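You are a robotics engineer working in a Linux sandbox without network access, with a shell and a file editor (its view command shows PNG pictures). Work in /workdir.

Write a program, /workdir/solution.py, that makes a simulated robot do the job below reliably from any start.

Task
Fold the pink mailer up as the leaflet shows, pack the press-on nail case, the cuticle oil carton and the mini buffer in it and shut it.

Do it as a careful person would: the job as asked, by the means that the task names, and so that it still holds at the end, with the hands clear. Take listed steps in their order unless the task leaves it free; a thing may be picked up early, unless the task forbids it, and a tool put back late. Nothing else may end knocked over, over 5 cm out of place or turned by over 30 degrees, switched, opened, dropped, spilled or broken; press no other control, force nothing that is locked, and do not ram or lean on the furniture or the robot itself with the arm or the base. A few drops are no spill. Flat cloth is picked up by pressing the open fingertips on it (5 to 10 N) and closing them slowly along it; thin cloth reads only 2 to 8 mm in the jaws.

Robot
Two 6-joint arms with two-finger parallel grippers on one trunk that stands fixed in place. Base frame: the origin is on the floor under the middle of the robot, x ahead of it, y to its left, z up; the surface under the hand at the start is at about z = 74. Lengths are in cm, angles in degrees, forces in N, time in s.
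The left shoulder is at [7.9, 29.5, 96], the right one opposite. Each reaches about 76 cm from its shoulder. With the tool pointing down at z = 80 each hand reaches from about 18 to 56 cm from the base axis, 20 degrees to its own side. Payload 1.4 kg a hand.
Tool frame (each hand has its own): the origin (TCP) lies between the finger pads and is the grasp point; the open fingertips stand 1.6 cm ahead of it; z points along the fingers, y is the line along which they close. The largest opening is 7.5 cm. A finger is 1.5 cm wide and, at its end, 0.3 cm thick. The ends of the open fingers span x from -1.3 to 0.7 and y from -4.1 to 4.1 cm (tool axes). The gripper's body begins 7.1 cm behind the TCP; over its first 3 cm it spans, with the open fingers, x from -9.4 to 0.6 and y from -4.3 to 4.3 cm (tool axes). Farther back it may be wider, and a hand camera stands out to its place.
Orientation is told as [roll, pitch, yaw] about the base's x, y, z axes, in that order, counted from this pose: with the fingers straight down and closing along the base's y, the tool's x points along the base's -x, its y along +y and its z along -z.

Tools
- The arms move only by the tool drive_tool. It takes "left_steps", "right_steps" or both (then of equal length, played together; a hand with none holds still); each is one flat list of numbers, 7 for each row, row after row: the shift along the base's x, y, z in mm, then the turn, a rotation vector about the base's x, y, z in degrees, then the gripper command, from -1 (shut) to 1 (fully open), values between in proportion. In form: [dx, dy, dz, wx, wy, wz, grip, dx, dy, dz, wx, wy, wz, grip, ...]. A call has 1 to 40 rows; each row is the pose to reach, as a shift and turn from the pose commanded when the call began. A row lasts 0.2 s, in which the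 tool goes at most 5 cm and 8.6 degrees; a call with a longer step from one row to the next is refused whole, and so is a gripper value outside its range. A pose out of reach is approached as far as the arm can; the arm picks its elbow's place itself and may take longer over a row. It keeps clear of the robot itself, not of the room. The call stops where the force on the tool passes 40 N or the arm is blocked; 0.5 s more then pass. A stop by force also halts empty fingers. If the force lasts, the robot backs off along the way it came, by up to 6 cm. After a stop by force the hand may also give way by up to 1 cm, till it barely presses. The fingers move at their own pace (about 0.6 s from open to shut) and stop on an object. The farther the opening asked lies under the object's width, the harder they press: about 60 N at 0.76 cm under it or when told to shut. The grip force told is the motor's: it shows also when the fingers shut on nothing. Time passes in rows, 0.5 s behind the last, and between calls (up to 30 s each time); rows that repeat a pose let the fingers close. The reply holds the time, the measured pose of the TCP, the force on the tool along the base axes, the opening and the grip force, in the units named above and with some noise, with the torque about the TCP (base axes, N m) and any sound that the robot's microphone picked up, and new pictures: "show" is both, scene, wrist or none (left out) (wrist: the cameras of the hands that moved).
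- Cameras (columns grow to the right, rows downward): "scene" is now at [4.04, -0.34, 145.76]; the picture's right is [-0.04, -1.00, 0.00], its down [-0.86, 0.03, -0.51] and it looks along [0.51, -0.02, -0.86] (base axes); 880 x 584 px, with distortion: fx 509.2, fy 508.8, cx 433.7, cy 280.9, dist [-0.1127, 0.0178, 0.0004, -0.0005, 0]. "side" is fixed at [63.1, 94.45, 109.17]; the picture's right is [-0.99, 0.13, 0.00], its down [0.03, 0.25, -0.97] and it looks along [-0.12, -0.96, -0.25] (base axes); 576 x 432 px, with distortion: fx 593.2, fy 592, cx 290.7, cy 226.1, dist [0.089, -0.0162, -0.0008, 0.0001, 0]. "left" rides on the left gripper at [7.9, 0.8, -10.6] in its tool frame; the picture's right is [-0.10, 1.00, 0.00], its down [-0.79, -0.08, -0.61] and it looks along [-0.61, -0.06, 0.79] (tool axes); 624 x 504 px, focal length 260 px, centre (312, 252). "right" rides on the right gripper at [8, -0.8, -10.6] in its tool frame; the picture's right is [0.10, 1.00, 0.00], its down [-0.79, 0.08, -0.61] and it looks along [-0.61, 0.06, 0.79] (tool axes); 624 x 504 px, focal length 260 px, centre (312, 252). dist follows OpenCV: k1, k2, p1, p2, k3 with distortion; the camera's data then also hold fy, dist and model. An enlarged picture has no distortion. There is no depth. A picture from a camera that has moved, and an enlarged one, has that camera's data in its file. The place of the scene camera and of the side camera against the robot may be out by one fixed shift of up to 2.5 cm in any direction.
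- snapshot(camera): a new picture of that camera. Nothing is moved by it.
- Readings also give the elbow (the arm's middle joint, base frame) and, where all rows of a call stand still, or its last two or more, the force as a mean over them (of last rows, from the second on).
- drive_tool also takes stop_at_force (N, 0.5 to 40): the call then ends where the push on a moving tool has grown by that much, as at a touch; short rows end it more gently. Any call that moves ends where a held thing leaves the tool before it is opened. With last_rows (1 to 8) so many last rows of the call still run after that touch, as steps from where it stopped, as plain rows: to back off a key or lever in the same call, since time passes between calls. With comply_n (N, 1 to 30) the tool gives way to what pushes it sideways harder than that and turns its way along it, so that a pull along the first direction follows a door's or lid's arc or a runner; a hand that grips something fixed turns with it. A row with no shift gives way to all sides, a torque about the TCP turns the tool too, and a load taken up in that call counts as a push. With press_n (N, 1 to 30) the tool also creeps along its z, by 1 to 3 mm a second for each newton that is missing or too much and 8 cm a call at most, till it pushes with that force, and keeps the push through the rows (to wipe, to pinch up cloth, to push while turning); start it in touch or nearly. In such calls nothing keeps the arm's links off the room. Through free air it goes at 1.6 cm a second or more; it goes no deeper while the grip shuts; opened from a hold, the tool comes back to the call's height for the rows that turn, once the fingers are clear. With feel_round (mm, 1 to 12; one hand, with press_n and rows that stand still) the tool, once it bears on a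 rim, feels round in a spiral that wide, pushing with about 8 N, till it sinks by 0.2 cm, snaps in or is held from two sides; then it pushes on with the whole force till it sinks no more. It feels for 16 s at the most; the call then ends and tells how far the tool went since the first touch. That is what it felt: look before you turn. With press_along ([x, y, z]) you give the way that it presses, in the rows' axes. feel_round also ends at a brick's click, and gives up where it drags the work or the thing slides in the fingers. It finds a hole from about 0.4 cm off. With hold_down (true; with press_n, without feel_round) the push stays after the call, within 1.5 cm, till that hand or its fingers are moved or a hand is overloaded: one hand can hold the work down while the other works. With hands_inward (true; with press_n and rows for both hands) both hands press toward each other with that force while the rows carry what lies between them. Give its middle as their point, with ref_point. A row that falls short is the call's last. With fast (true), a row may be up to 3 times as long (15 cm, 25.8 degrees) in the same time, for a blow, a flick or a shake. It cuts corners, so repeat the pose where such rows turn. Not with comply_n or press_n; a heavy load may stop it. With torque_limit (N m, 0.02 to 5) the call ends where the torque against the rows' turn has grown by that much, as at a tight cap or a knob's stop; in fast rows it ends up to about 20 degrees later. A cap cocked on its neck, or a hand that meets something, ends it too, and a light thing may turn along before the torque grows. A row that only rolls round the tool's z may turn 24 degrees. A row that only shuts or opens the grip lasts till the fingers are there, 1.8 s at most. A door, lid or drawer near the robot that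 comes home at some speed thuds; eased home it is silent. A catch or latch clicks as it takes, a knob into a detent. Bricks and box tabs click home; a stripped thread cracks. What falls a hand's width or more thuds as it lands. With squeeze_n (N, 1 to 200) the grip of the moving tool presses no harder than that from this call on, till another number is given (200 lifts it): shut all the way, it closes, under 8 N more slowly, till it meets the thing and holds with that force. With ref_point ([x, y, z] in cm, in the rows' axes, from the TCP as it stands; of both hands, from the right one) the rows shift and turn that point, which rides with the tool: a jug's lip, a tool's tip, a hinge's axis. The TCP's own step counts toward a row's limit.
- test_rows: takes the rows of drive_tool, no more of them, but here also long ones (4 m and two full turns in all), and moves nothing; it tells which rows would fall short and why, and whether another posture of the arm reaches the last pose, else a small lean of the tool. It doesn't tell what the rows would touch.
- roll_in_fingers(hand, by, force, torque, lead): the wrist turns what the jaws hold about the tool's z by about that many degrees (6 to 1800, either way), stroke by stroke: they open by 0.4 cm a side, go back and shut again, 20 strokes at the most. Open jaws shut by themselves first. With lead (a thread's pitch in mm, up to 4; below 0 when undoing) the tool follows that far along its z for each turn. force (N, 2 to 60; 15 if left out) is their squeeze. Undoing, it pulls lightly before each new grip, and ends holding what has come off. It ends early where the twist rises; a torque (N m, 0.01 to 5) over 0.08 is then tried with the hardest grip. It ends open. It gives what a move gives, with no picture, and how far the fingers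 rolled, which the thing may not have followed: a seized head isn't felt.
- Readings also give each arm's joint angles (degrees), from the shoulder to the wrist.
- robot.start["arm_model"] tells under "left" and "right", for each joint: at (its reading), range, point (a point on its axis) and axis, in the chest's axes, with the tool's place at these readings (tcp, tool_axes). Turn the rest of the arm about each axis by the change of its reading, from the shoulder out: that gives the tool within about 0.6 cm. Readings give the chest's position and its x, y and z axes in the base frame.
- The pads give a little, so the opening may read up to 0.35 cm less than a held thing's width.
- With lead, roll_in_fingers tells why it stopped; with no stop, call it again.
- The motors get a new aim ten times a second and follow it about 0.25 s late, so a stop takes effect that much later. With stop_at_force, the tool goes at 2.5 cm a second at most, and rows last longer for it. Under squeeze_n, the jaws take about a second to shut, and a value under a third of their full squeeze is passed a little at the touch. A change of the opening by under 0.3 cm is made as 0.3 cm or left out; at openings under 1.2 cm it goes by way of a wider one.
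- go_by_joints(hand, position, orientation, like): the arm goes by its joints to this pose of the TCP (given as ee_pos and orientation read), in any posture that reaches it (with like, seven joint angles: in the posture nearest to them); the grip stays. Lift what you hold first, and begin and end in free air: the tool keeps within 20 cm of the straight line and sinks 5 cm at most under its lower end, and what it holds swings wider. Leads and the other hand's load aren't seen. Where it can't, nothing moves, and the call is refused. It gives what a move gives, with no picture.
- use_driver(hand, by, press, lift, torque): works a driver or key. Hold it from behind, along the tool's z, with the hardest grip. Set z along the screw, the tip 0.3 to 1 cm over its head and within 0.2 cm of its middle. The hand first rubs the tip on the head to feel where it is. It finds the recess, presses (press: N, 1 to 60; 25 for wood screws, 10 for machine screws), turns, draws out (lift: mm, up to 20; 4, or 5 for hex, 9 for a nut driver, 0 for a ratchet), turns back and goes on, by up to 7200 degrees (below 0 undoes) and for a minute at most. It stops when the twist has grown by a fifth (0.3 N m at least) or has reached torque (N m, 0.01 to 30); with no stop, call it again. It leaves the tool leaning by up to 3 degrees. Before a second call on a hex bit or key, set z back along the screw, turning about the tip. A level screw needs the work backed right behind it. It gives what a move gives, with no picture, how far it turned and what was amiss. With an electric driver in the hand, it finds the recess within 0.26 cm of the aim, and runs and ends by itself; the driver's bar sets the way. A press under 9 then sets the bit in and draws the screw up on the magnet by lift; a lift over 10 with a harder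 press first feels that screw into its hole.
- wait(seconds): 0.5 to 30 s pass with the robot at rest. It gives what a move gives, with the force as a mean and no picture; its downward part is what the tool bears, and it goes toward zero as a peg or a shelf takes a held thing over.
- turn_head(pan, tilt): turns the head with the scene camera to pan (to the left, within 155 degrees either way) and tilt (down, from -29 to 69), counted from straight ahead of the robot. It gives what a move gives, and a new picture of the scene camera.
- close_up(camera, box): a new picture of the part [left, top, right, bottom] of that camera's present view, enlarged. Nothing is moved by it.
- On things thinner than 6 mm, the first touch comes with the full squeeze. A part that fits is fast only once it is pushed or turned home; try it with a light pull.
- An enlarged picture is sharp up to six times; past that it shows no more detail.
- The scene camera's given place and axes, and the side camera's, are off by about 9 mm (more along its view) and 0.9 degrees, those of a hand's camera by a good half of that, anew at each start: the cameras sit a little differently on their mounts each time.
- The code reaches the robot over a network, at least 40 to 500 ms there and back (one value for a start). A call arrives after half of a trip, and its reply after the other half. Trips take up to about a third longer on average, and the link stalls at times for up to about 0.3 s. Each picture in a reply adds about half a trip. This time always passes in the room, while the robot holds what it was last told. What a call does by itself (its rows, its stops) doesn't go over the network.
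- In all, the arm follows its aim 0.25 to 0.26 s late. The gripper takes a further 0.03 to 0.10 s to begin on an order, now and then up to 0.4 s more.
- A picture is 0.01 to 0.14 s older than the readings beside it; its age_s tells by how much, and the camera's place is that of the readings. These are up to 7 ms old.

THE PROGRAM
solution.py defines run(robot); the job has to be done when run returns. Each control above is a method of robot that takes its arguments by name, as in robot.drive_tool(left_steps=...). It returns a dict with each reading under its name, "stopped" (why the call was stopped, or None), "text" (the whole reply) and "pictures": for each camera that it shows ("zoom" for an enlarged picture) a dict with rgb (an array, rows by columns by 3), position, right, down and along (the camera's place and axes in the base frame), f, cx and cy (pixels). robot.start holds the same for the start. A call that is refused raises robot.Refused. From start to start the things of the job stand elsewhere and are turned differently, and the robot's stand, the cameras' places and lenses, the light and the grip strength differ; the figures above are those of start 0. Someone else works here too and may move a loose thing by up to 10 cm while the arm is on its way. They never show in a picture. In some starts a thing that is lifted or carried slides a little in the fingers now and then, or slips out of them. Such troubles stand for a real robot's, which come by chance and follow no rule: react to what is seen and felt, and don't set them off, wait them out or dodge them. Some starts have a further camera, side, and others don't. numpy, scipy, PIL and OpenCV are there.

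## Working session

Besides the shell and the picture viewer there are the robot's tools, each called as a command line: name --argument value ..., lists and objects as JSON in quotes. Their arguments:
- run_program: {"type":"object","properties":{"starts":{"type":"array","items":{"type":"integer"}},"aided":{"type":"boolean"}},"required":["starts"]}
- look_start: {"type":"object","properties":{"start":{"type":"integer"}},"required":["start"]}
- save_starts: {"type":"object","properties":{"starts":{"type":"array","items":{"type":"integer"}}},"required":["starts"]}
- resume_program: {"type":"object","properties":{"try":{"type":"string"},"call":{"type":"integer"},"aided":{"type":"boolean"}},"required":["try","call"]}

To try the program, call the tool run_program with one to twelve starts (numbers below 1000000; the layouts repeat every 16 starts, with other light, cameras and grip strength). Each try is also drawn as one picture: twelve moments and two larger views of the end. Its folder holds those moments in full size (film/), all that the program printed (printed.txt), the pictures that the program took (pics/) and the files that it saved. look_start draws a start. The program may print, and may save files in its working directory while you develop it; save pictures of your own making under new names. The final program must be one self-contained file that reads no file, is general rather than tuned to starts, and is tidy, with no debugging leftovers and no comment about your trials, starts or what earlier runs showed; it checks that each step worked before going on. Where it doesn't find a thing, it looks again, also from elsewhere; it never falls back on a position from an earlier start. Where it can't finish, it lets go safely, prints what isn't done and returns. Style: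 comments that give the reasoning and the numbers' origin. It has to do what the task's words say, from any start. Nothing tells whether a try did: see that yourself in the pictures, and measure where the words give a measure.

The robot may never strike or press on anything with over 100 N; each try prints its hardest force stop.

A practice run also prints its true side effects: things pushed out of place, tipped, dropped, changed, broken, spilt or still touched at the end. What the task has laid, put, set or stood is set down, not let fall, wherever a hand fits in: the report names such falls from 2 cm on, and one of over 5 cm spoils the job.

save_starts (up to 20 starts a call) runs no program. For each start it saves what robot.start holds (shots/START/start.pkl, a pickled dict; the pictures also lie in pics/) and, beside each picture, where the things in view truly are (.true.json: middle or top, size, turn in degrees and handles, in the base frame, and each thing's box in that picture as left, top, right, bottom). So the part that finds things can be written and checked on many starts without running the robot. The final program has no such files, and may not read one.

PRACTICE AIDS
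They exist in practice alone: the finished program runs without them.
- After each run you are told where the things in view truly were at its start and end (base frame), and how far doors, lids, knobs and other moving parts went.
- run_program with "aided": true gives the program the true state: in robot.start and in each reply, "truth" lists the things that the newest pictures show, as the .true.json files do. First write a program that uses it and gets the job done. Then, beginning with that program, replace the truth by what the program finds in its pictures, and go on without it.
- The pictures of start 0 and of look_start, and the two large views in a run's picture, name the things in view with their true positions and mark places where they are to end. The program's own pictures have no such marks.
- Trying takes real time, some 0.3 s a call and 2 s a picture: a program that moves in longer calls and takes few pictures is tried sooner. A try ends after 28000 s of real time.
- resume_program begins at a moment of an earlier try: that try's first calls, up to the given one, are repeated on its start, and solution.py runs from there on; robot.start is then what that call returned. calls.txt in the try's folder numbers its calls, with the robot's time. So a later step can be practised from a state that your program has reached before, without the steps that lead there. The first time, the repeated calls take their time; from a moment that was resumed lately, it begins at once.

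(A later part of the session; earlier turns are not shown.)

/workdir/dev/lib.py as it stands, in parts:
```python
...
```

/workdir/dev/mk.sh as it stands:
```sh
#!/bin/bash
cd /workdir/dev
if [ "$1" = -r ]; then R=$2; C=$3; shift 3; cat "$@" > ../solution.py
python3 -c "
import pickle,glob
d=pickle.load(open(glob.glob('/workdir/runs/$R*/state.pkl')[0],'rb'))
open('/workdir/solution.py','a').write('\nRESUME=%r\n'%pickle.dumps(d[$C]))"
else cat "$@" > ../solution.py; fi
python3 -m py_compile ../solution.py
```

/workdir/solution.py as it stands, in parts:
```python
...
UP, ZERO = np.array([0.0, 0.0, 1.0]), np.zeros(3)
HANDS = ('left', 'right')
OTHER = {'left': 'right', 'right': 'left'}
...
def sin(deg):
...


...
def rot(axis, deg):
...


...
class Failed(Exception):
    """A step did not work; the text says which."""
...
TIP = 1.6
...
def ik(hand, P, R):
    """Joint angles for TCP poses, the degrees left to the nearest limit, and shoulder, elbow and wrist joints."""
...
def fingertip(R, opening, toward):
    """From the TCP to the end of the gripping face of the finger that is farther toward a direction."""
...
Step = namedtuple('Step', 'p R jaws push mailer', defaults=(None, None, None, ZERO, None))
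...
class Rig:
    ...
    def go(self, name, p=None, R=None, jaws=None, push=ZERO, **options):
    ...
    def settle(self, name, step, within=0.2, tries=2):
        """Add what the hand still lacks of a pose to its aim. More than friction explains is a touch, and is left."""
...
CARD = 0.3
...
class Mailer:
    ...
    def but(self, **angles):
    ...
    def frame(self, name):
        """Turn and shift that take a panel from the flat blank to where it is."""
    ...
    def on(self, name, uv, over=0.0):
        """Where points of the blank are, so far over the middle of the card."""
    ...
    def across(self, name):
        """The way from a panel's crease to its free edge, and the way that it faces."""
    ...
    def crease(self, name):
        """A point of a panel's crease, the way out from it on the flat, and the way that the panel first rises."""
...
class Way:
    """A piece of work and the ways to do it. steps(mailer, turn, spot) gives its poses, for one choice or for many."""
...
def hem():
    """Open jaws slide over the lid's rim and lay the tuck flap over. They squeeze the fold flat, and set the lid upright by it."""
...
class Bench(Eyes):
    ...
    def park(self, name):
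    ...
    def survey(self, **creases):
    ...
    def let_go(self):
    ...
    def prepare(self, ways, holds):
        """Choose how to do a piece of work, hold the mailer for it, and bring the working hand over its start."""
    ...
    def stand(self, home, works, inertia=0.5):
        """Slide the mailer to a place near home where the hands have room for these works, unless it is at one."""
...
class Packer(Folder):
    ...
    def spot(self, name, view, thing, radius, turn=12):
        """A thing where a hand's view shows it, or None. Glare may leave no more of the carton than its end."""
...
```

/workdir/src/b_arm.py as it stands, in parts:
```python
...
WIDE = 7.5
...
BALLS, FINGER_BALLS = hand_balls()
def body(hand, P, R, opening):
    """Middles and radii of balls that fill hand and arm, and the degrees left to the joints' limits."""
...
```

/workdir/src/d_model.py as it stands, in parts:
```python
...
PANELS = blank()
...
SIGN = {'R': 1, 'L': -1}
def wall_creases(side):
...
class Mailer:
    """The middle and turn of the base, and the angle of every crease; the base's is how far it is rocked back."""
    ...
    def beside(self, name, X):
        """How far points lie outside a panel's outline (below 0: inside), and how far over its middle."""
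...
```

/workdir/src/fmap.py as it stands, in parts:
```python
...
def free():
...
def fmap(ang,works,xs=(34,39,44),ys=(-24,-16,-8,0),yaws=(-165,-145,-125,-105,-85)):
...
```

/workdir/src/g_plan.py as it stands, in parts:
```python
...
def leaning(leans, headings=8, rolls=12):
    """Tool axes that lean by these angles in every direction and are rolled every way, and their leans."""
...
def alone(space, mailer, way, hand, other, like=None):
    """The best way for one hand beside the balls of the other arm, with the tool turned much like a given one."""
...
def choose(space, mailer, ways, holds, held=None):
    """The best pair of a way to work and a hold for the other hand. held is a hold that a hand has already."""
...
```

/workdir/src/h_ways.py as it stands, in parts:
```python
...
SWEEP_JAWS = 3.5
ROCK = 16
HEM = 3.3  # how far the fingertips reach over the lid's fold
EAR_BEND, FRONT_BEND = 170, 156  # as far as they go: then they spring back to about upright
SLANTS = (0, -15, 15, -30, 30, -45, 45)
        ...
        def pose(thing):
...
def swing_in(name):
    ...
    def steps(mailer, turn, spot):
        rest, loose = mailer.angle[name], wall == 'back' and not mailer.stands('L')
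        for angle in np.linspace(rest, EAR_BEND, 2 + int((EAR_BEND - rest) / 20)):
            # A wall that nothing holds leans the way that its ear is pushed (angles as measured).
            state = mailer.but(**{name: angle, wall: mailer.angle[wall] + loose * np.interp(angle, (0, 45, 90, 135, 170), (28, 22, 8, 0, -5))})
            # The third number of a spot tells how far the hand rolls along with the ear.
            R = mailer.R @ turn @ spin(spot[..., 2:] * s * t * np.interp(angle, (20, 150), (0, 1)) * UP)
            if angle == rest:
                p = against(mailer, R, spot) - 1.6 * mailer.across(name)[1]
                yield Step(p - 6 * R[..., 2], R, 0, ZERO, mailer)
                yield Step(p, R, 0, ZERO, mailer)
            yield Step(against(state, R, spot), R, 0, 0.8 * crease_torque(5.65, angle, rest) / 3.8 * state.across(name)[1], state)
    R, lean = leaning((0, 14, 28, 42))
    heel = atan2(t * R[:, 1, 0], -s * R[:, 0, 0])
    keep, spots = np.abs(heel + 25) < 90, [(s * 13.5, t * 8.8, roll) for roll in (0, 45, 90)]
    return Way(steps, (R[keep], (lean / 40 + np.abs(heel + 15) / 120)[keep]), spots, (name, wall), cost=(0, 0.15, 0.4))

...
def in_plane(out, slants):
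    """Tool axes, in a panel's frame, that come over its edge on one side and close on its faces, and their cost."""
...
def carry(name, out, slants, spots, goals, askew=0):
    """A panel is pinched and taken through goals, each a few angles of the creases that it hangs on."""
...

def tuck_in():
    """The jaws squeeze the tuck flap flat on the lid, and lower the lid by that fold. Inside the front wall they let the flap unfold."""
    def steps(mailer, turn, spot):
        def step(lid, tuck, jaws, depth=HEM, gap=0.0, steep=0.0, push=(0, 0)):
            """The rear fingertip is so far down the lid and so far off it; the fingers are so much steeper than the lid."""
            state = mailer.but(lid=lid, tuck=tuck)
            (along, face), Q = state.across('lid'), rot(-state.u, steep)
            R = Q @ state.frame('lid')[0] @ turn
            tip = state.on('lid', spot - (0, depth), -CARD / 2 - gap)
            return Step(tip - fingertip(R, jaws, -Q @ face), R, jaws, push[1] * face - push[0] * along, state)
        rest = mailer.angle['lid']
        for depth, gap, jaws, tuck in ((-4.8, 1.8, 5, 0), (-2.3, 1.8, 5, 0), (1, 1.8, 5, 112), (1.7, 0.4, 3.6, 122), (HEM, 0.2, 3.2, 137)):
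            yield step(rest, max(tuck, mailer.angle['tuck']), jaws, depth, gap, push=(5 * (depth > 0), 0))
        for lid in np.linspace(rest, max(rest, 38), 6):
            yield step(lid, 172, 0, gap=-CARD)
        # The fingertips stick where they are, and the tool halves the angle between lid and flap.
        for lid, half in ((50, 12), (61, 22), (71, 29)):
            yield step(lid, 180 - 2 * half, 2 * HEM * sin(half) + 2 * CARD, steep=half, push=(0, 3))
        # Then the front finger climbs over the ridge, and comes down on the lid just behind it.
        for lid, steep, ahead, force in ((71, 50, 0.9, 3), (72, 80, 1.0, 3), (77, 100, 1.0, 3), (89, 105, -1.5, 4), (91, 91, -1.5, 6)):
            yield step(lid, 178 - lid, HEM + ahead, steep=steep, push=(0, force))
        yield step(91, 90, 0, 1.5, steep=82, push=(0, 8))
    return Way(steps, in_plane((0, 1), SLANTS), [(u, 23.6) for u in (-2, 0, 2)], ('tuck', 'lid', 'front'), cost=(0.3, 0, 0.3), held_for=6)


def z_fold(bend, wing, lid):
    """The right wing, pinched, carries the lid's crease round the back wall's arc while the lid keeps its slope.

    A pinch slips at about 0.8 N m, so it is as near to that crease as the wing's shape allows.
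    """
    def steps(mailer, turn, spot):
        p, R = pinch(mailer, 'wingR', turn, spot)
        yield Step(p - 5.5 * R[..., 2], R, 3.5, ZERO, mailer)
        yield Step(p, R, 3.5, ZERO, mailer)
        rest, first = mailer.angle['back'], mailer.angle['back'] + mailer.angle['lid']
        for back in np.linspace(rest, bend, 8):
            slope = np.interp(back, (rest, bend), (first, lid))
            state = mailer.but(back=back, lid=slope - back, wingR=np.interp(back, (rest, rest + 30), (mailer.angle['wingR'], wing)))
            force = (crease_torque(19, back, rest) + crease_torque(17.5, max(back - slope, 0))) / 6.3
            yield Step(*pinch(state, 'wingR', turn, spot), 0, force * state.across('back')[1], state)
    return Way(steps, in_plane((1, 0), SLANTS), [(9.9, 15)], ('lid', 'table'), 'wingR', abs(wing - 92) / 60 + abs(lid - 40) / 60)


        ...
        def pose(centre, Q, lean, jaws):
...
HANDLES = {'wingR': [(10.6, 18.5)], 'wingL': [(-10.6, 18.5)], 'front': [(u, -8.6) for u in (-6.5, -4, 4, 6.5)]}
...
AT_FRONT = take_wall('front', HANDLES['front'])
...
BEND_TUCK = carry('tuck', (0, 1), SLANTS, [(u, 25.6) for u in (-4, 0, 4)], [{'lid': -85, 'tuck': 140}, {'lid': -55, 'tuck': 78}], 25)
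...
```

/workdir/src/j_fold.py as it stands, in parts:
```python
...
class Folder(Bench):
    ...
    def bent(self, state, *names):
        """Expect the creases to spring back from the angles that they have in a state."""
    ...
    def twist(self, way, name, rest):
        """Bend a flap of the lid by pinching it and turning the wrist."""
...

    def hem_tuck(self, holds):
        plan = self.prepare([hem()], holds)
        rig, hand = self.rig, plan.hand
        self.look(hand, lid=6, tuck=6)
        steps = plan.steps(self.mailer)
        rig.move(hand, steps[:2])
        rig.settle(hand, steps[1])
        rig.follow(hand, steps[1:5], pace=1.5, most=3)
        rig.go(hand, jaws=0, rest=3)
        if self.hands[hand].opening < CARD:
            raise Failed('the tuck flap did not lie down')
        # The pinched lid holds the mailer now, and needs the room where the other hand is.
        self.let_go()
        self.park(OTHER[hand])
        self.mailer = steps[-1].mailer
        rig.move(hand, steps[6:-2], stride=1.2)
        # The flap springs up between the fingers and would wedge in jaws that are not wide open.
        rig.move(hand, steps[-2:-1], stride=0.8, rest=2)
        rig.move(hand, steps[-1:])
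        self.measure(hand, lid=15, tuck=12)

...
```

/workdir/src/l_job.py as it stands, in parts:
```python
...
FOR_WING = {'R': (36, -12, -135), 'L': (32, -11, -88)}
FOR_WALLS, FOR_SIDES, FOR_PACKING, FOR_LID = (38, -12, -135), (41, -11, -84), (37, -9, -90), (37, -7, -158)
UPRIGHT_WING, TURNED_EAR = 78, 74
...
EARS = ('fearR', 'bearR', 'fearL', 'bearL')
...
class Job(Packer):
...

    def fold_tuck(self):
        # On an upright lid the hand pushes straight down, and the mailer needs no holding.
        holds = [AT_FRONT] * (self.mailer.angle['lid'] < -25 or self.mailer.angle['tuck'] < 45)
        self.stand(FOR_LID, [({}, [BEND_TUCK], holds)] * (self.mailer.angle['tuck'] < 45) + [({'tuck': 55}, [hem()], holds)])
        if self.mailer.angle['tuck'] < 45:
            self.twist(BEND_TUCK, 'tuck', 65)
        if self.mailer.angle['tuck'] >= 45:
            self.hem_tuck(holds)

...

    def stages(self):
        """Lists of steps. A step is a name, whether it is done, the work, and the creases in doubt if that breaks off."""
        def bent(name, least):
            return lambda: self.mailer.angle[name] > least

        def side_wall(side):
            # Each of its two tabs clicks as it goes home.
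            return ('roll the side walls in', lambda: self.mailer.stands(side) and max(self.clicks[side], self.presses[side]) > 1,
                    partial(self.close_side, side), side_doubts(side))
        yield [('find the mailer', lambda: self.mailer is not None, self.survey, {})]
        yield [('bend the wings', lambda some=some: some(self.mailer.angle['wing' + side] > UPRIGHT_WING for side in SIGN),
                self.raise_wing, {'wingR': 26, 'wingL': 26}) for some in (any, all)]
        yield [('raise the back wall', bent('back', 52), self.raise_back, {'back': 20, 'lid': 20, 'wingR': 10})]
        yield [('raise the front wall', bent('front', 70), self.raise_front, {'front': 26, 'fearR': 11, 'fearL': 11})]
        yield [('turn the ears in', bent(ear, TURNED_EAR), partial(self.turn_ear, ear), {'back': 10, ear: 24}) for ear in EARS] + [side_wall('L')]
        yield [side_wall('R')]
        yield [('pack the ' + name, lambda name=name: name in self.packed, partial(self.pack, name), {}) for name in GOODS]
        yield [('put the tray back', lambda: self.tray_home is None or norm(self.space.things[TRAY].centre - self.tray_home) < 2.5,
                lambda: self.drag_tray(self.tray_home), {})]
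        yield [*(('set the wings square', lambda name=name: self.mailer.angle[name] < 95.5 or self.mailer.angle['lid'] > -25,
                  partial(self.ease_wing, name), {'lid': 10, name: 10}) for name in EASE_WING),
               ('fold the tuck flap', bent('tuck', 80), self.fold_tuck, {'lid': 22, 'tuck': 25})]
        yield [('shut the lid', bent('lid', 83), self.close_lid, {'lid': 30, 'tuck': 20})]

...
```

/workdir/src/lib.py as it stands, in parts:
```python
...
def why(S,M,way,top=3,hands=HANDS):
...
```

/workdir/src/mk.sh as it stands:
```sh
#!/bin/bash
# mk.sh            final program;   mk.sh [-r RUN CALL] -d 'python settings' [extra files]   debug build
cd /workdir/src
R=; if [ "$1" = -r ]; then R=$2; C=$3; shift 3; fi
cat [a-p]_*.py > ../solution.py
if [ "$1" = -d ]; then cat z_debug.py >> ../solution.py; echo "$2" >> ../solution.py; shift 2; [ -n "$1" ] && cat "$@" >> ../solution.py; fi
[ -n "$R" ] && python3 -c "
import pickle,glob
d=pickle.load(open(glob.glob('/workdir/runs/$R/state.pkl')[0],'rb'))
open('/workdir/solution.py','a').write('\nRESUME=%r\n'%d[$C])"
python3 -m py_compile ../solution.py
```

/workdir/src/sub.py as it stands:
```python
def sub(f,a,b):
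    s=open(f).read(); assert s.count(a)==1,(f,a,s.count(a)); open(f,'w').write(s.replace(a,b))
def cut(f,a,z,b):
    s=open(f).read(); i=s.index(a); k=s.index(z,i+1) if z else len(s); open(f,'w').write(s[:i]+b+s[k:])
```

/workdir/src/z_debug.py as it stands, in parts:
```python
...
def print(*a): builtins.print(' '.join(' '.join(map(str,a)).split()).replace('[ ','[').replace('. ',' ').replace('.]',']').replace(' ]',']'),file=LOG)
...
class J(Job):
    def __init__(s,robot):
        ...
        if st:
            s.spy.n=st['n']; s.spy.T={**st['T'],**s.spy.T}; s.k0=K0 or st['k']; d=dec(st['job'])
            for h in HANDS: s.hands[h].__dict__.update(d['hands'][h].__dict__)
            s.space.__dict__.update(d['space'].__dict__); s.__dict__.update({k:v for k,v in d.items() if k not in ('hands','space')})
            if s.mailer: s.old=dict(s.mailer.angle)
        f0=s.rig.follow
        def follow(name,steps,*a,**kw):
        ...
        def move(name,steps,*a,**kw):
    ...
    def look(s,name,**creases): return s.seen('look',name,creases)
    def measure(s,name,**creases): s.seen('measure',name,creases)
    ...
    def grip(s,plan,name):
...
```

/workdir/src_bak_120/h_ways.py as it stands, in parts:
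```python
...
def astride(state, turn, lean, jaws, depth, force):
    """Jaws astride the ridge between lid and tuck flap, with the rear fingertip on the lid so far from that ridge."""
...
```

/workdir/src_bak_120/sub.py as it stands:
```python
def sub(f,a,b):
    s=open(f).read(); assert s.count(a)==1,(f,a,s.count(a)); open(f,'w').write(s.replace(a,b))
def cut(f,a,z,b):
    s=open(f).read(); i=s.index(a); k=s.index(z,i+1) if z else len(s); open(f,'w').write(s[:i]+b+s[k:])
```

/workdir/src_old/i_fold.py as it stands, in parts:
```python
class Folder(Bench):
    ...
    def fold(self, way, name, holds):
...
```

```bash
cd /workdir/src; python3 - <<'E'
from sub import *
cut('h_ways.py','def tuck_in','def z_fold','''def tuck_in(hem=3.3):
    """The jaws squeeze the tuck flap flat on the lid, and lower the lid by that fold. Inside the front wall they let the flap unfold.

    hem is how far the fingertips reach over the fold.
    """
    def steps(mailer, turn, spot):
        def step(lid, tuck, jaws, depth=hem, gap=0.0, steep=0.0, push=(0, 0)):
            """The rear fingertip is so far down the lid and so far off it; the fingers are so much steeper than the lid."""
            state = mailer.but(lid=lid, tuck=tuck)
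            (along, face), Q = state.across('lid'), rot(-state.u, steep)
            R = Q @ state.frame('lid')[0] @ turn
            tip = state.on('lid', spot - (0, depth), -CARD / 2 - gap)
            return Step(tip - fingertip(R, jaws, -Q @ face), R, jaws, push[1] * face - push[0] * along, state)
        rest = mailer.angle['lid']
        for depth, gap, jaws, tuck in ((-4.8, 1.8, 5, 0), (-2.3, 1.8, 5, 0), (1, 1.8, 5, 112), (1.7, 0.4, 3.6, 122), (hem, 0.2, 3.2, 137)):
            yield step(rest, max(tuck, mailer.angle['tuck']), jaws, depth, gap, push=(5 * (depth > 0), 0))
        for lid in np.linspace(rest, max(rest, 38), 6):
            yield step(lid, 172, 0, gap=-CARD)
        # The fingertips stick where they are, and the tool halves the angle between lid and flap.
        for lid, half in ((50, 12), (61, 22), (71, 29)):
            yield step(lid, 180 - 2 * half, 2 * hem * sin(half) + 2 * CARD, steep=half, push=(0, 3))
        # Then the front finger climbs over the ridge, and comes down on the lid just behind it.
        for lid, steep, ahead, force in ((71, 50, 0.9, 3), (72, 80, 1.0, 3), (77, 100, 1.0, 3), (89, 105, -1.5, 4), (91, 91, -1.5, 6)):
            yield step(lid, 178 - lid, hem + ahead, steep=steep, push=(0, force))
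        yield step(91, 90, 0, 1.5, steep=82, push=(0, 8))
    return Way(steps, in_plane((0, 1), SLANTS), [(u, 23.6) for u in (-2, 0, 2)], ('tuck', 'lid', 'front'), cost=(0.3, 0, 0.3), held_for=6)


''')
sub('h_ways.py',"HEM = 3.3  # how far the fingertips reach over the lid's fold\n","")
sub('h_ways.py','''        yield Step(p, R, 0, ZERO, mailer)
        for state in path:
''','''        yield Step(p, R, 0, ZERO, mailer)
        if not path:
            # The hand is too soft sideways to keep anything in place by itself; the table's friction does that.
            yield Step(p, R, 0, -10 * UP, mailer)
        for state in path:
''')
cut('j_fold.py','    def hem_tuck',None,'''    def hem(self, holds):
        """Lay the tuck flap over and pinch it on the lid. Gives the hand, and the steps that shut the lid from that grip."""
        plan = self.prepare([tuck_in()], holds)
        rig, hand = self.rig, self.hands[plan.hand]
        self.look(hand.name, lid=6, tuck=6)
        steps = plan.steps(self.mailer)
        rig.move(hand.name, steps[:2])
        rig.settle(hand.name, steps[1])
        rig.follow(hand.name, steps[1:5], pace=1.5, most=3)
        rig.go(hand.name, jaws=0, rest=3)
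        if hand.opening < CARD:
            raise Failed('the tuck flap did not lie down')
        # The pinched lid holds the mailer now, and needs the room where the other hand is.
        self.let_go()
        self.park(OTHER[hand.name])
        self.mailer = steps[5].mailer
        self.measure(hand.name, lid=6)
        p, R = hand.pose
        depth = (self.mailer.crease('tuck')[0] - p - TIP * R[:, 2]) @ self.mailer.across('lid')[0]
        if depth < 2:
            raise Failed('the jaws did not get far enough over the fold')
        return hand, list(tuck_in(depth).steps(self.mailer, plan.way.turn[plan.i], plan.way.spot[plan.i]))[6:]

    def shut(self, holds, force):
        rig, (hand, steps) = self.rig, self.hem(holds)
        rig.move(hand.name, steps[:5], stride=1.2)
        for step in steps[5:]:
            rig.move(hand.name, [step], stride=0.8)
        self.mailer = self.mailer.but(lid=45, tuck=100)
        if hand.pose[0][2] > steps[-1].p[2] + 1.8:
            raise Failed('the lid did not go down')
        # The flap only catches behind the front wall under a firm push.
        clicks = rig.clicks
        for push in (15, 21, force):
            if rig.clicks == clicks:
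                rig.go(hand.name, push=-push * UP, stride=0.8)
        self.mailer = self.mailer.but(lid=90, tuck=90)
        p, R = hand.pose
        rig.move(hand.name, [Step(p, R), Step(p + 11 * UP)], stride=0.7)


''')
cut('l_job.py','    def fold_tuck','    def stages','''    def lid_work(self):
        # On an upright lid the hand pushes straight down, and the mailer needs no holding.
        return {'tuck': max(self.mailer.angle['tuck'], 65)}, [tuck_in()], [AT_FRONT] * (self.mailer.angle['lid'] < -20)

    def bend_tuck(self):
        self.stand(FOR_LID, [({}, [BEND_TUCK], [AT_FRONT]), self.lid_work()])
        self.twist(BEND_TUCK, 'tuck', 65)

    def close_lid(self):
        self.stand(FOR_LID, [self.lid_work()])
        self.shuts += 1
        self.shut(self.lid_work()[2], min(23 + 3 * self.shuts, 31))
        self.survey(lid=25, tuck=10)

''')
sub('l_job.py',"('fold the tuck flap', bent('tuck', 80), self.fold_tuck,","('bend the tuck flap', bent('tuck', 45), self.bend_tuck,")
sub('l_job.py',"(37, -7, -158)","(39, -7, -162)")
sub('z_debug.py',"            for h in HANDS: s.hands[h].__dict__.update(d['hands'][h].__dict__)\n","""            for h in HANDS:
                H=s.hands[h]; H.__dict__.update(d['hands'][h].__dict__)
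                if len(H.causes)!=6*len(H.fixes): H.fixes=H.fixes[:0]; H.readings=ik(h,*H.raw)[0]
""")
E
./mk.sh -r 119_start13 763 -d 'TRIES=2; MAX_TIME=1500; WATCH=lambda s,n: s.last=="shut the lid" and n=="right"'; tail -c 300 ../solution.py | head -c 100
```

```text
sJWds2adoymiTivrbtotu3f6JN6+Ktm8S2Kt60iZG35Nv+5TbMqhvl2VXpxfvuqXVDiJA6x1a6Pfc17dghtmmr6OJtpHO162AkaT
```

resume_program --try "119_start13" --call 763 --aided true

```text
start 13: the program ran to its end; ended at 1786 s after 170 calls; force stops 1, the hardest at 40 N; side effects: none; picture: runs/120_start13/film.png
truly, at the start (base frame, cm): pink mailer middle [34.6, -12.1, 74.1], turned -148.0 degrees; press-on nail case middle [62.6, 8.4, 75.2], turned -180.0 degrees; pink mailer inside top [34.9, -12.4, 74.3], turned -148.0 degrees; cuticle oil carton middle [62.6, 15.6, 75.2], turned -180.0 degrees; mini buffer middle [62.6, 21.2, 75.2], turned -180.0 degrees; pink mailer front wall middle [29.8, -4.5, 74.1], turned to 0.0 degrees (shut 90.0, open 0.0); pink mailer right outer wall middle [23.6, -19.0, 74.1], turned to -0.0 degrees (shut 90.0, open 0.0); pink mailer back wall middle [39.5, -19.8, 74.1], turned to -0.0 degrees (shut 90.0, open 0.0); pink mailer right front ear middle [19.6, -11.0, 74.1], turned to -0.0 degrees (shut 90.0, open 0.0); pink mailer right wall top middle [20.7, -20.9, 74.1], turned to 0.0 degrees (shut 90.0, open 0.0); pink mailer left front ear middle [40.1, 1.9, 74.1], turned to -0.0 degrees (shut 90.0, open 0.0); pink mailer right back ear middle [29.2, -26.1, 74.1], turned to 0.0 degrees (shut 90.0, open 0.0); pink mailer right inner wall middle [17.8, -22.7, 74.1], turned to 0.0 degrees (shut 90.0, open 0.0); pink mailer left outer wall middle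 [45.6, -5.2, 74.1], turned to -0.0 degrees (shut 90.0, open 0.0); pink mailer left back ear middle [49.7, -13.2, 74.1], turned to 0.0 degrees (shut 90.0, open 0.0); pink mailer lid middle [44.2, -27.3, 74.1], turned to -0.0 degrees (shut 90.0, open 0.0)
truly, at the end (base frame, cm): pink mailer middle [36.6, 4.3, 74.1], turned -159.0 degrees; press-on nail case middle [40.0, 4.4, 75.1], turned 27.0 degrees; pink mailer inside top [36.8, 3.9, 74.3], turned -159.0 degrees; cuticle oil carton middle [36.6, 8.7, 75.1], turned 27.0 degrees; mini buffer middle [31.3, 2.0, 75.1], turned 112.0 degrees; mailer leaflet middle [63.6, -49.7, 87.3], turned -120.0 degrees
truly, parts that move: pink mailer front wall turns from 90 (shut) to 0 (open) degrees: 0 at the start, 0 to 154.2 on the way, 90.7 at the end; pink mailer right outer wall turns from 90 (shut) to 0 (open) degrees: -0 at the start, -1.2 to 90.4 on the way, 89.6 at the end; pink mailer back wall turns from 90 (shut) to 0 (open) degrees: -0 at the start, -0 to 138.2 on the way, 89.8 at the end; pink mailer right front ear turns from 90 (shut) to 0 (open) degrees: -0 at the start, -55.4 to 172 on the way, 89.5 at the end; pink mailer right wall top turns from 90 (shut) to 0 (open) degrees: 0 at the start, 0 to 98.3 on the way, 89.5 at the end; pink mailer left front ear turns from 90 (shut) to 0 (open) degrees: -0 at the start, -49.4 to 165.7 on the way, 89.5 at the end; pink mailer right back ear turns from 90 (shut) to 0 (open) degrees: 0 at the start, -5.5 to 161.1 on the way, 89.5 at the end; pink mailer right inner wall turns from 90 (shut) to 0 (open) degrees: 0 at the start, 0 to 110.4 on the way, 89.9 at the end
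Not done: shut the lid.
```

```bash
cd /workdir/src; W=190 ./lg 120_start13; W=190 ./tt 120_start13 808 880
```

```text
== 763 bend the tuck flap 0s
765 look r 0.3 front~90/90 {wingR=94 topL=80 innerL=99 x=41.1 y=-10.8 yaw=-87}
768 grip front 0.22
774 stock {x=39.6 y=-7.5 yaw=-170}
774 PLAN carry 1.0 r| l
776 look l 0.6 front~90/90 
780 grip front 0.22
783 look r 0.4 lid~-63/-62 tuck~0/1 
787 grip tuck 0.22
797 measure r 0.2 lid~-52/-51 tuck~71/69 wingR~94/94 wingL~64/72 {lid=-51 tuck=69}
== 797 shut the lid 121s
797 PLAN tuck_in 2.4 r| l
800 look r 0.5 lid~-51/-51 tuck~70/69 wingL~64/72 
806-815 follow tuck 137/141 [0.9 2.6 5.6]
822 measure r 0.4 lid~-49/-50 tuck~125/172 
>> 837 stopped in row 4 (right hand): the held thing left the tool; the commanded pose is now the measured one
Trying to shut the lid: the right hand stopped: stopped in row 4 (right hand): the held thing left the tool; the commanded pose is now the measured one.
854 stock lid~-9/-9 tuck~98/96 
== 854 shut the lid 285s
857 look r 1.4 front~90/90 lid~-8/6 tuck~98/104 
865 grip front 0.22
875 stock 
875 PLAN tuck_in 2.5 r [0 23.6] z[-0.3 0.2 -1] x[1 0 -0.3]
878 look r 0.4 lid~0/5 tuck~99/104 
884-891 follow tuck 137/143 [0.4 1.5 4.9]
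895 measure r 0.4 lid~7/6 tuck~124/172 wingL~79/72 
>> 910 stopped in row 4 (right hand): the held thing left the tool; the commanded pose is now the measured one
Trying to shut the lid: the right hand stopped: stopped in row 4 (right hand): the held thing left the tool; the commanded pose is now the measured one.
>> 912 stopped in row 1 (right hand): the held thing left the tool; the commanded pose is now the measured one
927 stock lid~0/-18 tuck~86/83 
While getting clear: the mailer does not look as it should.
While getting clear: the mailer does not look as it should.
While getting clear: the mailer does not look as it should.
Not done: shut the lid.
808 r [0.4 15 14] lag[-0.4 0 0.4] p[-0 -2 -1] F[1 3 4] o4.97 {lid=-46}
810 r [0.4 13.9 13.5] lag[-0.4 -0.3 -0.1] p[-0 -3 -3] F[3 8 7] o4.98 {tuck=112}
812 r [0.3 12 13.3] lag[-0.2 0.4 -0] p[-2 -5 -3] F[-5 6 1] o3.49 {lid=-56 tuck=129}
814 r [0.3 11.3 12.5] lag[-0.2 0.2 0] p[-1 -4 -3] F[1 3 6] o3.2 {tuck=141}
817 r [0.2 11.5 12.1] lag[-0.2 -0.1 0.3] F[2 1 3] o0.65 {lid=-50 tuck=172}
818 l [-3.9 -5.7 2.5] lag[0.3 -0.2 -0.3] F[7 -8 1] o3.01
819 l [-2.6 -5.1 8] lag[0.4 -0.3 -0] F[-1 -1 -3] o3.01
820 l [-6.7 -51.2 37.6] lag[0.1 -0.6 -0.2] F[-5 2 5] o7.49
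824 r [-0.6 -0.4 14.9] lag[0.5 1 -2.1] F[3 4 9] o0.71 {lid=23 topL=96 x=40.4 TILT 9}
826 r [-0.8 0.6 13.9] lag[0.8 -1.6 -2.5] p[0 -2 -2] F[3 10 9] o1.82 {y=-5.7}
828 r [-0.8 0.4 13.4] lag[0.7 -2.6 -3.6] p[-0 -1 -3] F[3 11 12] o2.98 {tuck=164}
830 r [-1.1 -0 13] lag[1 -3 -4.8] p[-0 -1 -3] F[4 11 14] o3.65 {y=-5.0}
832 r [-0.2 -2.1 10] lag[0.2 -1.6 -1.4] p[-0 -1 -3] F[-3 -5 8] o4.12 {tuck=137 y=-3.3}
834 r [-0.4 -1.3 11.4] lag[0.4 -2.5 -2] p[0 -1 -3] F[-0 1 16] o4.13 {lid=0 tuck=141 x=39.5 y=-2.5 yaw=-163}
836 r [-1.1 -1.1 11.9] lag[1 -2.8 -2.7] p[-0 -1 -3] F[2 2 15] o4.18 {lid=-21 tuck=138 y=0.0 yaw=-167}
838 r [-2.3 -4.1 11] lag[0 0 0] F[1 1 4] o1.64 {lid=-31 tuck=172 y=5.0}
840 r [-2.4 -4.1 11.1] lag[0 0 -0] F[1 2 3] o1.64
842 r [-2.3 -4.1 11.1] lag[-0 0 -0.1] F[-1 -1 3] o1.62
844 r [-2.4 -4.3 11.3] lag[0.1 0.2 -0.2] F[-3 -1 1] o1.61
846 r [-2.5 -4.3 11.4] lag[0.2 0.2 -0.2] F[-5 -2 1] o7.48 {lid=-33 tuck=107 TILT 5}
848 r [1.6 -2.2 16.3] lag[-0.2 0.2 0.3] F[-5 -5 -0] o7.49 {lid=-23 tuck=96 TILT 4}
850 r [2 -1.9 18.7] lag[-0.3 -0.3 0.6] F[-1 1 -4] o7.48 {lid=-9 y=4.2}
852 r [6.4 38 36.5] lag[-0.4 -0.2 0.9] F[3 -3 -4] o7.48
856 r [6.9 -5.9 8.1] lag[-0.4 0.3 0.7] F[-2 -1 2] o4.48 {lid=6 tuck=104 x=38.5}
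859 r [6.9 -5.8 2.4] lag[-0.3 0 0.5] F[0 -0 2] o4.48
861 r [6.6 -5.7 2.6] lag[-0.4 -0 0.7] F[-0 -1 -3] o4.48
863 r [6.6 -5.6 2.6] lag[-0.4 -0.2 0.9] F[-3 -3 -2] o4.48
865 r [6.7 -5.5 2.7] lag[-0.5 -0.3 0.8] F[-0 1 1] o0.22 {TILT 1}
867 r [9.6 5 2.4] lag[-0.4 0.2 0.4] p[0 0 -2] F[-5 -7 2] o0.22 {y=-5.9 yaw=-160}
869 r [7.4 -6.1 2] lag[-0.3 0 0.4] F[1 1 3] o3.02
871 r [7.1 -5.9 7.8] lag[-0.1 -0.1 0.5] F[-1 -0 -3] o3.02
873 r [14.8 36.6 37.1] lag[-0.1 -0.2 0.3] F[-2 -1 -2] o7.48
877 r [0.1 5.5 22.2] lag[-0 -0.1 0.4] F[0 1 3] o4.98
880 r [0.8 5.6 19.3] lag[-0.7 -0.3 0.9] F[-7 -1 1] o4.98
```

```bash
cd /workdir/src; for r in $(cd ../runs; ls -d 11[0-9]_start*); do [ -f ../runs/$r/log.txt ] && { echo -n "$r: "; grep -oE "wing[LR]=[0-9]+" ../runs/$r/log.txt | sed 's/wing//' | awk -F= '$2>60' | tr '\n' ' '; echo; }; done; cat > t.py <<'E'
from fmap import *
A=dict(front=90,back=90,wingR=78,wingL=78,lid=-60,tuck=0,**dict.fromkeys(EARS+tuple(wall_creases('L')+wall_creases('R')),90))
for n in ('wingL','wingR'):
  for a in (A,{**A,'lid':-5,'tuck':100}):
    fmap(a,[({},[carry(n,PANELS[n][2],SLANTS,HANDLES[n],[],14)],[AT_FRONT])],xs=(32,37,42),ys=(-20,-14,-8,-2),yaws=(-175,-160,-145,-130,-110,-90))
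E
time python3 t.py
```

```text
110_start9: 
111_start0: R=169 R=88 L=164 L=86 R=77 R=88 R=107 R=88 
111_start10: R=172 R=91 L=172 L=93 R=79 R=91 R=94 R=91 
111_start13: R=172 R=89 L=167 L=85 R=81 
111_start2: L=172 L=104 R=172 R=92 R=77 R=86 
111_start3: R=172 R=103 L=172 L=94 R=82 R=102 R=122 R=102 
111_start5: L=104 L=172 L=92 R=172 R=92 R=80 R=92 R=105 R=92 R=98 R=92 R=100 R=92 
111_start7: R=172 R=90 L=172 L=103 R=83 R=90 R=96 R=90 
111_start9: R=168 R=88 L=172 L=101 R=81 R=88 R=95 R=88 
112_start2: 
113_start2: 
114_start2: L=88 
115_start2: R=86 
116_start2: R=86 R=77 R=74 
117_start2: R=86 L=88 
118_start2: 
119_start0: R=162 R=84 L=75 L=164 L=89 R=77 R=84 R=90 R=84 
119_start1: L=163 L=85 R=170 R=89 R=78 R=89 R=92 R=89 R=93 R=89 R=94 R=89 
119_start10: R=168 R=90 L=172 L=94 R=80 R=90 
119_start12: L=72 L=172 L=92 R=172 R=95 R=81 R=95 R=113 R=95 
119_start13: R=168 R=86 L=82 L=172 L=91 R=172 R=94 R=84 R=94 R=80 R=94 L=79 L=71 L=74 
119_start3: R=172 R=103 L=75 L=172 L=102 R=83 R=103 
119_start4: L=172 L=92 R=172 R=90 R=79 R=90 R=80 R=90 
119_start5: L=89 L=172 L=92 R=172 R=92 R=82 R=92 R=99 R=92 
119_start6: R=164 R=87 L=172 L=93 R=80 R=87 R=92 R=87 R=92 R=87 R=111 R=87 
119_start7: R=172 R=89 L=172 L=102 R=82 R=89 
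119_start8: R=172 R=91 L=172 L=91 R=80 R=91 
119_start9: R=172 R=91 L=140 L=62 L=172 L=102 R=81 R=84 R=96 R=91 R=96 R=91 R=95 R=91 
x (32, 37, 42) y (-20, -14, -8, -2)
 -175 r09 r03   .   . | r07 r01 r00 r08 | r19 r16 r13 r11 
 -160 r16 r17 r17 r17 |   . r17 r17 r09 |   . r09 l06 l08 
 -145 r03 r17 r15 r14 |   . r23 r16 l00 | l03 l12 l14 l16 
 -130 r01 r17 r11 r09 | l02 r17 r15 l02 | l17 l12 l25 l22 
 -110 r13 r09 l00 l00 | l25 l25 l25 l25 | l17 l25 l25 l25 
  -90 l25 l25 l25 l25 | l25 l25 l25 l25 | l17 l25 l25 l25 
x (32, 37, 42) y (-20, -14, -8, -2)
 -175   .   .   .   . |   .   .   .   . |   .   .   .   . 
 -160   .   .   .   . |   .   .   .   . |   .   .   .   . 
 -145   .   .   .   . |   .   .   .   . |   .   .   .   . 
 -130   .   .   .   . |   .   .   .   . |   .   .   .   . 
 -110   .   .   .   . |   .   .   .   . |   .   .   .   . 
  -90   .   .   .   . |   .   .   .   . |   .   .   .   . 
x (32, 37, 42) y (-20, -14, -8, -2)
 -175 r14 r25 r25 r25 | r14 r25 r25 r25 |   . r14 r25 r25 
 -160 r14 r22 r21 r20 |   . r25 r25 r25 |   . r14 r25 r25 
 -145 r16 r23 r25 r21 |   . r23 r24 r25 |   . r02 r25 r25 
 -130 r25 r25 r25 r25 | r14 r25 r25 r24 |   . r16 r23 r25 
 -110 r25 r25 r25 r25 | r25 r25 r25 r25 | r25 r25 r25 r25 
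  -90 r25 r25 r25 r25 | r25 r25 r25 r25 | r25 r25 r25 r25 
x (32, 37, 42) y (-20, -14, -8, -2)
 -175   .   .   .   . |   .   .   .   . |   .   .   .   . 
 -160   .   .   .   . |   .   .   .   . |   .   .   .   . 
 -145   .   .   .   . |   .   .   .   . |   .   .   .   . 
 -130   .   .   .   . | r02 r02 r02   . |   . r03 r02 r00 
 -110   .   .   .   . |   .   .   . r02 |   .   .   .   . 
  -90   .   .   .   . |   .   .   .   . |   .   .   .   . 
real	0m6.617s
user	0m12.005s
sys	0m0.286s
```

```bash
cd /workdir/src; python3 - <<'E'
from sub import *
cut('h_ways.py','def tuck_in','def z_fold','''def astride(state, name, turn, spot, jaws, depth, gap=0.0, steep=0.0, push=(0, 0)):
    """Jaws astride the fold between the lid and one of its flaps, pushing along the lid and onto it.

    The outer fingertip is at a depth past the fold and a gap off the lid, and the fingers are steeper than the lid by an angle.
    """
    _, out, face = state.crease(name)
    Q = rot(np.cross(face, out), steep)
    R, tip = Q @ state.frame('lid')[0] @ turn, state.on('lid', spot, -CARD / 2 - gap) - depth * out
    return Step(tip - fingertip(R, jaws, -Q @ face), R, jaws, push[1] * face - push[0] * out, state)


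def lay_over(mailer, name, turn, spot):
    """Open jaws slide over the lid's rim and lay a flap over. Then they squeeze it flat on the lid."""
    for depth, gap, jaws, angle in ((-4.8, 1.8, 5, 0), (-2.3, 1.8, 5, 0), (1, 1.8, 5, 112), (1.7, 0.4, 3.6, 122), (HEM, 0.2, 3.2, 137)):
        yield astride(mailer.but(**{name: max(angle, mailer.angle[name])}), name, turn, spot, jaws, depth, gap, push=(5 * (depth > 0), 0))
    yield astride(mailer.but(**{name: 172}), name, turn, spot, 0, HEM, -CARD)


def refold(name):
    """A wing is squeezed flat again. It springs up between the fingers, and would wedge in jaws that are not wide open."""
    def steps(mailer, turn, spot):
        yield from lay_over(mailer, name, turn, spot)
        for depth in (2.7, -3.3):
            yield astride(mailer.but(**{name: 96}), name, turn, spot, WIDE, depth, 0.9)
    return Way(steps, in_plane(PANELS[name][2], SLANTS + (-60, 60)), [(PANELS[name][1][0], 19)], (name, 'lid', 'tuck'))


def tuck_in(depth=HEM):
    """The lid is lowered by its pinched fold. Inside the front wall the jaws let the tuck flap unfold."""
    def steps(mailer, turn, spot):
        def step(lid, tuck, jaws, depth=depth, **more):
            return astride(mailer.but(lid=lid, tuck=tuck), 'tuck', turn, spot, jaws, depth, **more)
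        yield from lay_over(mailer, 'tuck', turn, spot)
        for lid in np.linspace(mailer.angle['lid'], max(mailer.angle['lid'], 38), 6)[1:]:
            yield step(lid, 172, 0, gap=-CARD)
        # The fingertips stick where they are, and the tool halves the angle between lid and flap.
        for lid, half in ((50, 12), (61, 22), (71, 29)):
            yield step(lid, 180 - 2 * half, 2 * depth * sin(half) + 2 * CARD, steep=half, push=(0, 3))
        # Then the front finger climbs over the ridge, and comes down on the lid just behind it.
        for lid, steep, ahead, force in ((71, 50, 0.9, 3), (72, 80, 1.0, 3), (77, 100, 1.0, 3), (89, 105, -1.5, 4), (91, 91, -1.5, 6)):
            yield step(lid, 178 - lid, depth + ahead, steep=steep, push=(0, force))
        yield step(91, 90, 0, 1.5, steep=82, push=(0, 8))
    return Way(steps, in_plane((0, 1), SLANTS), [(u, 23.6) for u in (-2, 0, 2)], ('tuck', 'lid', 'front'), cost=(0.3, 0, 0.3), held_for=6)


''')
sub('h_ways.py',"ROCK = 16\n","ROCK = 16\nHEM = 3.3  # how far the fingertips reach over a fold of the lid\n")
E
cat > t.py <<'E'
from fmap import *
A=dict(front=90,back=90,wingR=72,wingL=72,lid=-60,tuck=0,**dict.fromkeys(EARS+tuple(wall_creases('L')+wall_creases('R')),90))
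for n in ('wingL','wingR'):
  for a in (A,{**A,'lid':-5,'tuck':100}):
    fmap(a,[({},[refold(n)],[AT_FRONT])],xs=(32,37,42),ys=(-20,-14,-8,-2),yaws=(-195,-175,-155,-130,-110,-90,-70))
E
time python3 t.py
```

```text
x (32, 37, 42) y (-20, -14, -8, -2)
 -195   .   .   .   . |   .   .   .   . |   .   .   .   . 
 -175   .   .   .   . |   .   .   .   . |   .   .   .   . 
 -155   .   .   .   . |   .   .   .   . |   .   .   .   . 
 -130   .   .   .   . |   .   .   .   . |   .   .   .   . 
 -110 l09   .   .   . | l00 l03   .   . |   .   .   .   . 
  -90 l18 l13 l07   . | l18 l18 l05   . | l18 l16 l03   . 
  -70 l04 l04 l04 l04 | l04 l04 l04 l04 | l10 l03 l04 l04 
x (32, 37, 42) y (-20, -14, -8, -2)
 -195   .   .   .   . |   .   .   .   . |   .   .   .   . 
 -175   .   .   .   . |   .   .   .   . |   .   .   .   . 
 -155   .   .   .   . |   .   .   .   . |   .   .   .   . 
 -130   .   .   .   . |   .   .   .   . |   .   .   .   . 
 -110 l07 l07 l08 l08 | l07 l16 l09 l04 |   .   .   .   . 
  -90 l04 l07 l07 l07 | l04 l07 l07 l07 | l03 l06 l06 l07 
  -70 l01 l02 l04 l07 | l01 l02 l03 l06 | l02 l03 l03 l05 
x (32, 37, 42) y (-20, -14, -8, -2)
 -195   .   .   .   . |   .   .   .   . |   .   .   .   . 
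 -175   .   .   .   . |   .   .   .   . |   .   .   .   . 
 -155   .   .   .   . |   .   .   .   . |   .   .   .   . 
 -130 r03 r13 r00   . |   . r04 r04 r04 |   . r04 r04 r04 
 -110   .   .   . r04 |   .   .   . r04 |   .   .   . r04 
  -90   .   .   .   . |   .   .   .   . |   .   .   .   . 
  -70   .   .   .   . |   .   .   .   . |   .   .   .   . 
x (32, 37, 42) y (-20, -14, -8, -2)
 -195 r02 r02 r02 r02 |   . r02 r00 r00 |   . r02 r02 r00 
 -175   . r02 r02 r02 |   . r02 r02 r02 |   . r02 r02 r02 
 -155   . r01 r02 r02 |   . r02 r02 r02 |   . r02 r02 r02 
 -130 r02 r02 r02 r02 | r02 r04 r02 r02 |   . r03 r02 r02 
 -110 r17 r15 r07 r07 | r14 r12 r07 r07 | r12 r10 r07 r06 
  -90 r09 r16 r24 r17 | r03 r09 r23 r19 | r00 r09 r20 r16 
  -70   . r00 r00 r00 |   .   .   . r00 |   .   .   .   . 
real	0m6.622s
user	0m11.367s
sys	0m0.189s
```

```bash
cd /workdir/src; cat > t.py <<'E'
from fmap import *
A=dict(front=90,back=90,wingR=72,wingL=72,lid=-54,tuck=70,**dict.fromkeys(EARS+tuple(wall_creases('L')+wall_creases('R')),90))
radii=BALLS[:FINGER_BALLS,3]
def against(state,name, R, spot):
        p = state.on(name, spot[..., :2]) - TIP * R[..., 2]
        outside, over = state.beside(name, p[..., None, :] + BALLS[:FINGER_BALLS, :3] @ np.swapaxes(R, -1, -2))
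        return p - np.where(outside < radii / 2, over + radii + CARD / 2, 0).max(-1)[..., None] * state.across(name)[1]
def guide(name):
    s=SIGN[name[-1]]
    def steps(M,turn,spot):
        R=M.R@turn; st=M.but(**{name:97}); p=against(st,name,R,spot)
        yield Step(p+5*s*M.u,R,0,ZERO,M)
        yield Step(p,R,0,ZERO,st)
        yield Step(p,R,0,ZERO,st.but(lid=38))
    R,lean=leaning((0,20,40,60,80),12)
    k=-s*R[:,0,2]>0.05
    return Way(steps,(R[k],lean[k]/200),[(s*12.9,17.8)],(name,))
for n in ('wingL','wingR'):
  for yaw in (-175,-162,-150):
    o=''
    for x in (34,38,42):
      for y in (-14,-8,-2):
        M=Mailer((x,y),yaw,**A); p=choose(free(),M,[tuck_in()],[AT_FRONT])
        if not p or p.room<0: o+='   . '; continue
        st=p.steps(M); B=[body(p.hand,s.p,s.R,0)[:2] for s in st[8:11]]; B=tuple(map(np.concatenate,zip(*B)))
        g=alone(free(),M.but(lid=15,tuck=172),guide(n),OTHER[p.hand],B); o+=f'{g.room:5.1f}'
      o+=' |'
    print(n,yaw,o)
E
time python3 t.py
```

```text
wingL -175  -0.3 -0.9 -0.5 | -4.3 -3.6 -1.1 | -9.9 -7.5 -5.9 |
wingL -162    .   1.0   .  |  2.3  1.5  2.0 |  1.9  1.4 -1.0 |
wingL -150    .    .   1.9 |  2.5  2.5  2.5 |  2.5  2.5  2.5 |
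wingR -175  -0.5 -0.6 -0.5 | -0.6 -0.6 -0.7 | -0.6 -0.6 -0.6 |
wingR -162    .  -0.6   .  | -0.5 -0.7 -0.6 | -1.1 -0.6 -0.7 |
wingR -150    .    .  -0.7 | -0.6 -1.1 -0.5 | -0.5 -0.6 -0.5 |
real	0m5.877s
user	0m5.915s
sys	0m0.124s
```

```bash
cd /workdir/src; cat > t.py <<'E'
from fmap import *
A=dict(front=90,back=90,wingR=72,wingL=72,lid=-60,tuck=0,**dict.fromkeys(EARS+tuple(wall_creases('L')+wall_creases('R')),90))
for pose in ((37,-10,-130),(37,-10,-120),(37,-10,-140)):
    print(pose); why(free(),Mailer(pose,pose[2],**A),refold('wingR'),3,('right',))
why(free(),Mailer((37,-10),-75,**A),refold('wingL'),3,('left',))
E
time python3 t.py
```

```text
(37, -10, -130)
   r 5 z [-1.  -0.2 -0.1] x [ 0.3 -0.8 -0.5] [ 8.73 19.  ] tuck 0.4@5[-5 -1 -4.] J5 0.5@7 lid 0.7@5[-5 -1 -4.]
   r 12 z [-0.7 -0.6 -0.4] x [-0.7  0.6  0.4] [ 8.73 19.  ] J6 -0.6@4 wingR 1.0@5[-0  1 -5.] lid 1.0@5[-0  1 -5.]
   r 9 z [-0.9 -0.4 -0.2] x [ 0.5 -0.7 -0.4] [ 8.73 19.  ] tuck -0.6@5[-5 -1 -4.] lid -0.1@5[-3 -1 -4.] wingR 0.1@5[-3 -1 -4.]
(37, -10, -120)
   r 5 z [-1.  -0.2 -0.1] x [ 0.3 -0.8 -0.5] [ 8.73 19.  ] tuck 0.4@5[-5 -1 -4.] J5 0.5@2 lid 0.7@5[-5 -1 -4.]
   r 8 z [-0.9 -0.4 -0.2] x [-0.5  0.7  0.4] [ 8.73 19.  ] J6 -0.4@4 J4 0.6@0 wingR 2.4@5[-0  1 -5.]
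   r 12 z [-0.7 -0.6 -0.4] x [-0.7  0.6  0.4] [ 8.73 19.  ] J4 -1.3@0 wingR 1.0@5[-0  1 -5.] lid 1.0@5[-0  1 -5.]
(37, -10, -140)
   r 5 z [-1.  -0.2 -0.1] x [ 0.3 -0.8 -0.5] [ 8.73 19.  ] chest 0.3@0[  8   0 -12.] tuck 0.4@5[-5 -1 -4.] J5 0.6@0
   r 9 z [-0.9 -0.4 -0.2] x [ 0.5 -0.7 -0.4] [ 8.73 19.  ] tuck -0.6@5[-5 -1 -4.] lid -0.1@5[-3 -1 -4.] wingR 0.1@5[-3 -1 -4.]
   r 13 z [-0.7 -0.6 -0.4] x [ 0.7 -0.6 -0.4] [ 8.73 19.  ] tuck -0.6@4[-6 -1 -8.] wingR 0.2@5[-0 -1 -5.] lid 0.2@5[-0 -1 -5.]
   l 2 z [ 1.  -0.2 -0.1] x [-0.3 -0.8 -0.5] [-8.73 19.  ] tuck 0.4@5[-5  1 -4.] lid 0.7@5[-5  1 -4.] wingL 0.8@4[-5  1 -4.]
   l 6 z [ 0.9 -0.4 -0.2] x [-0.5 -0.7 -0.4] [-8.73 19.  ] tuck -0.6@5[-5  1 -4.] lid -0.1@5[-3  1 -4.] wingL 0.1@5[-3  1 -4.]
   l 0 z [ 1. -0.  0.] x [ 0.  -0.9 -0.5] [-8.73 19.  ] J4 -0.7@0 wingL 1.8@5[-5  1 -4.] lid 1.8@5[-5  1 -4.]
real	0m1.045s
user	0m1.181s
sys	0m0.032s
```

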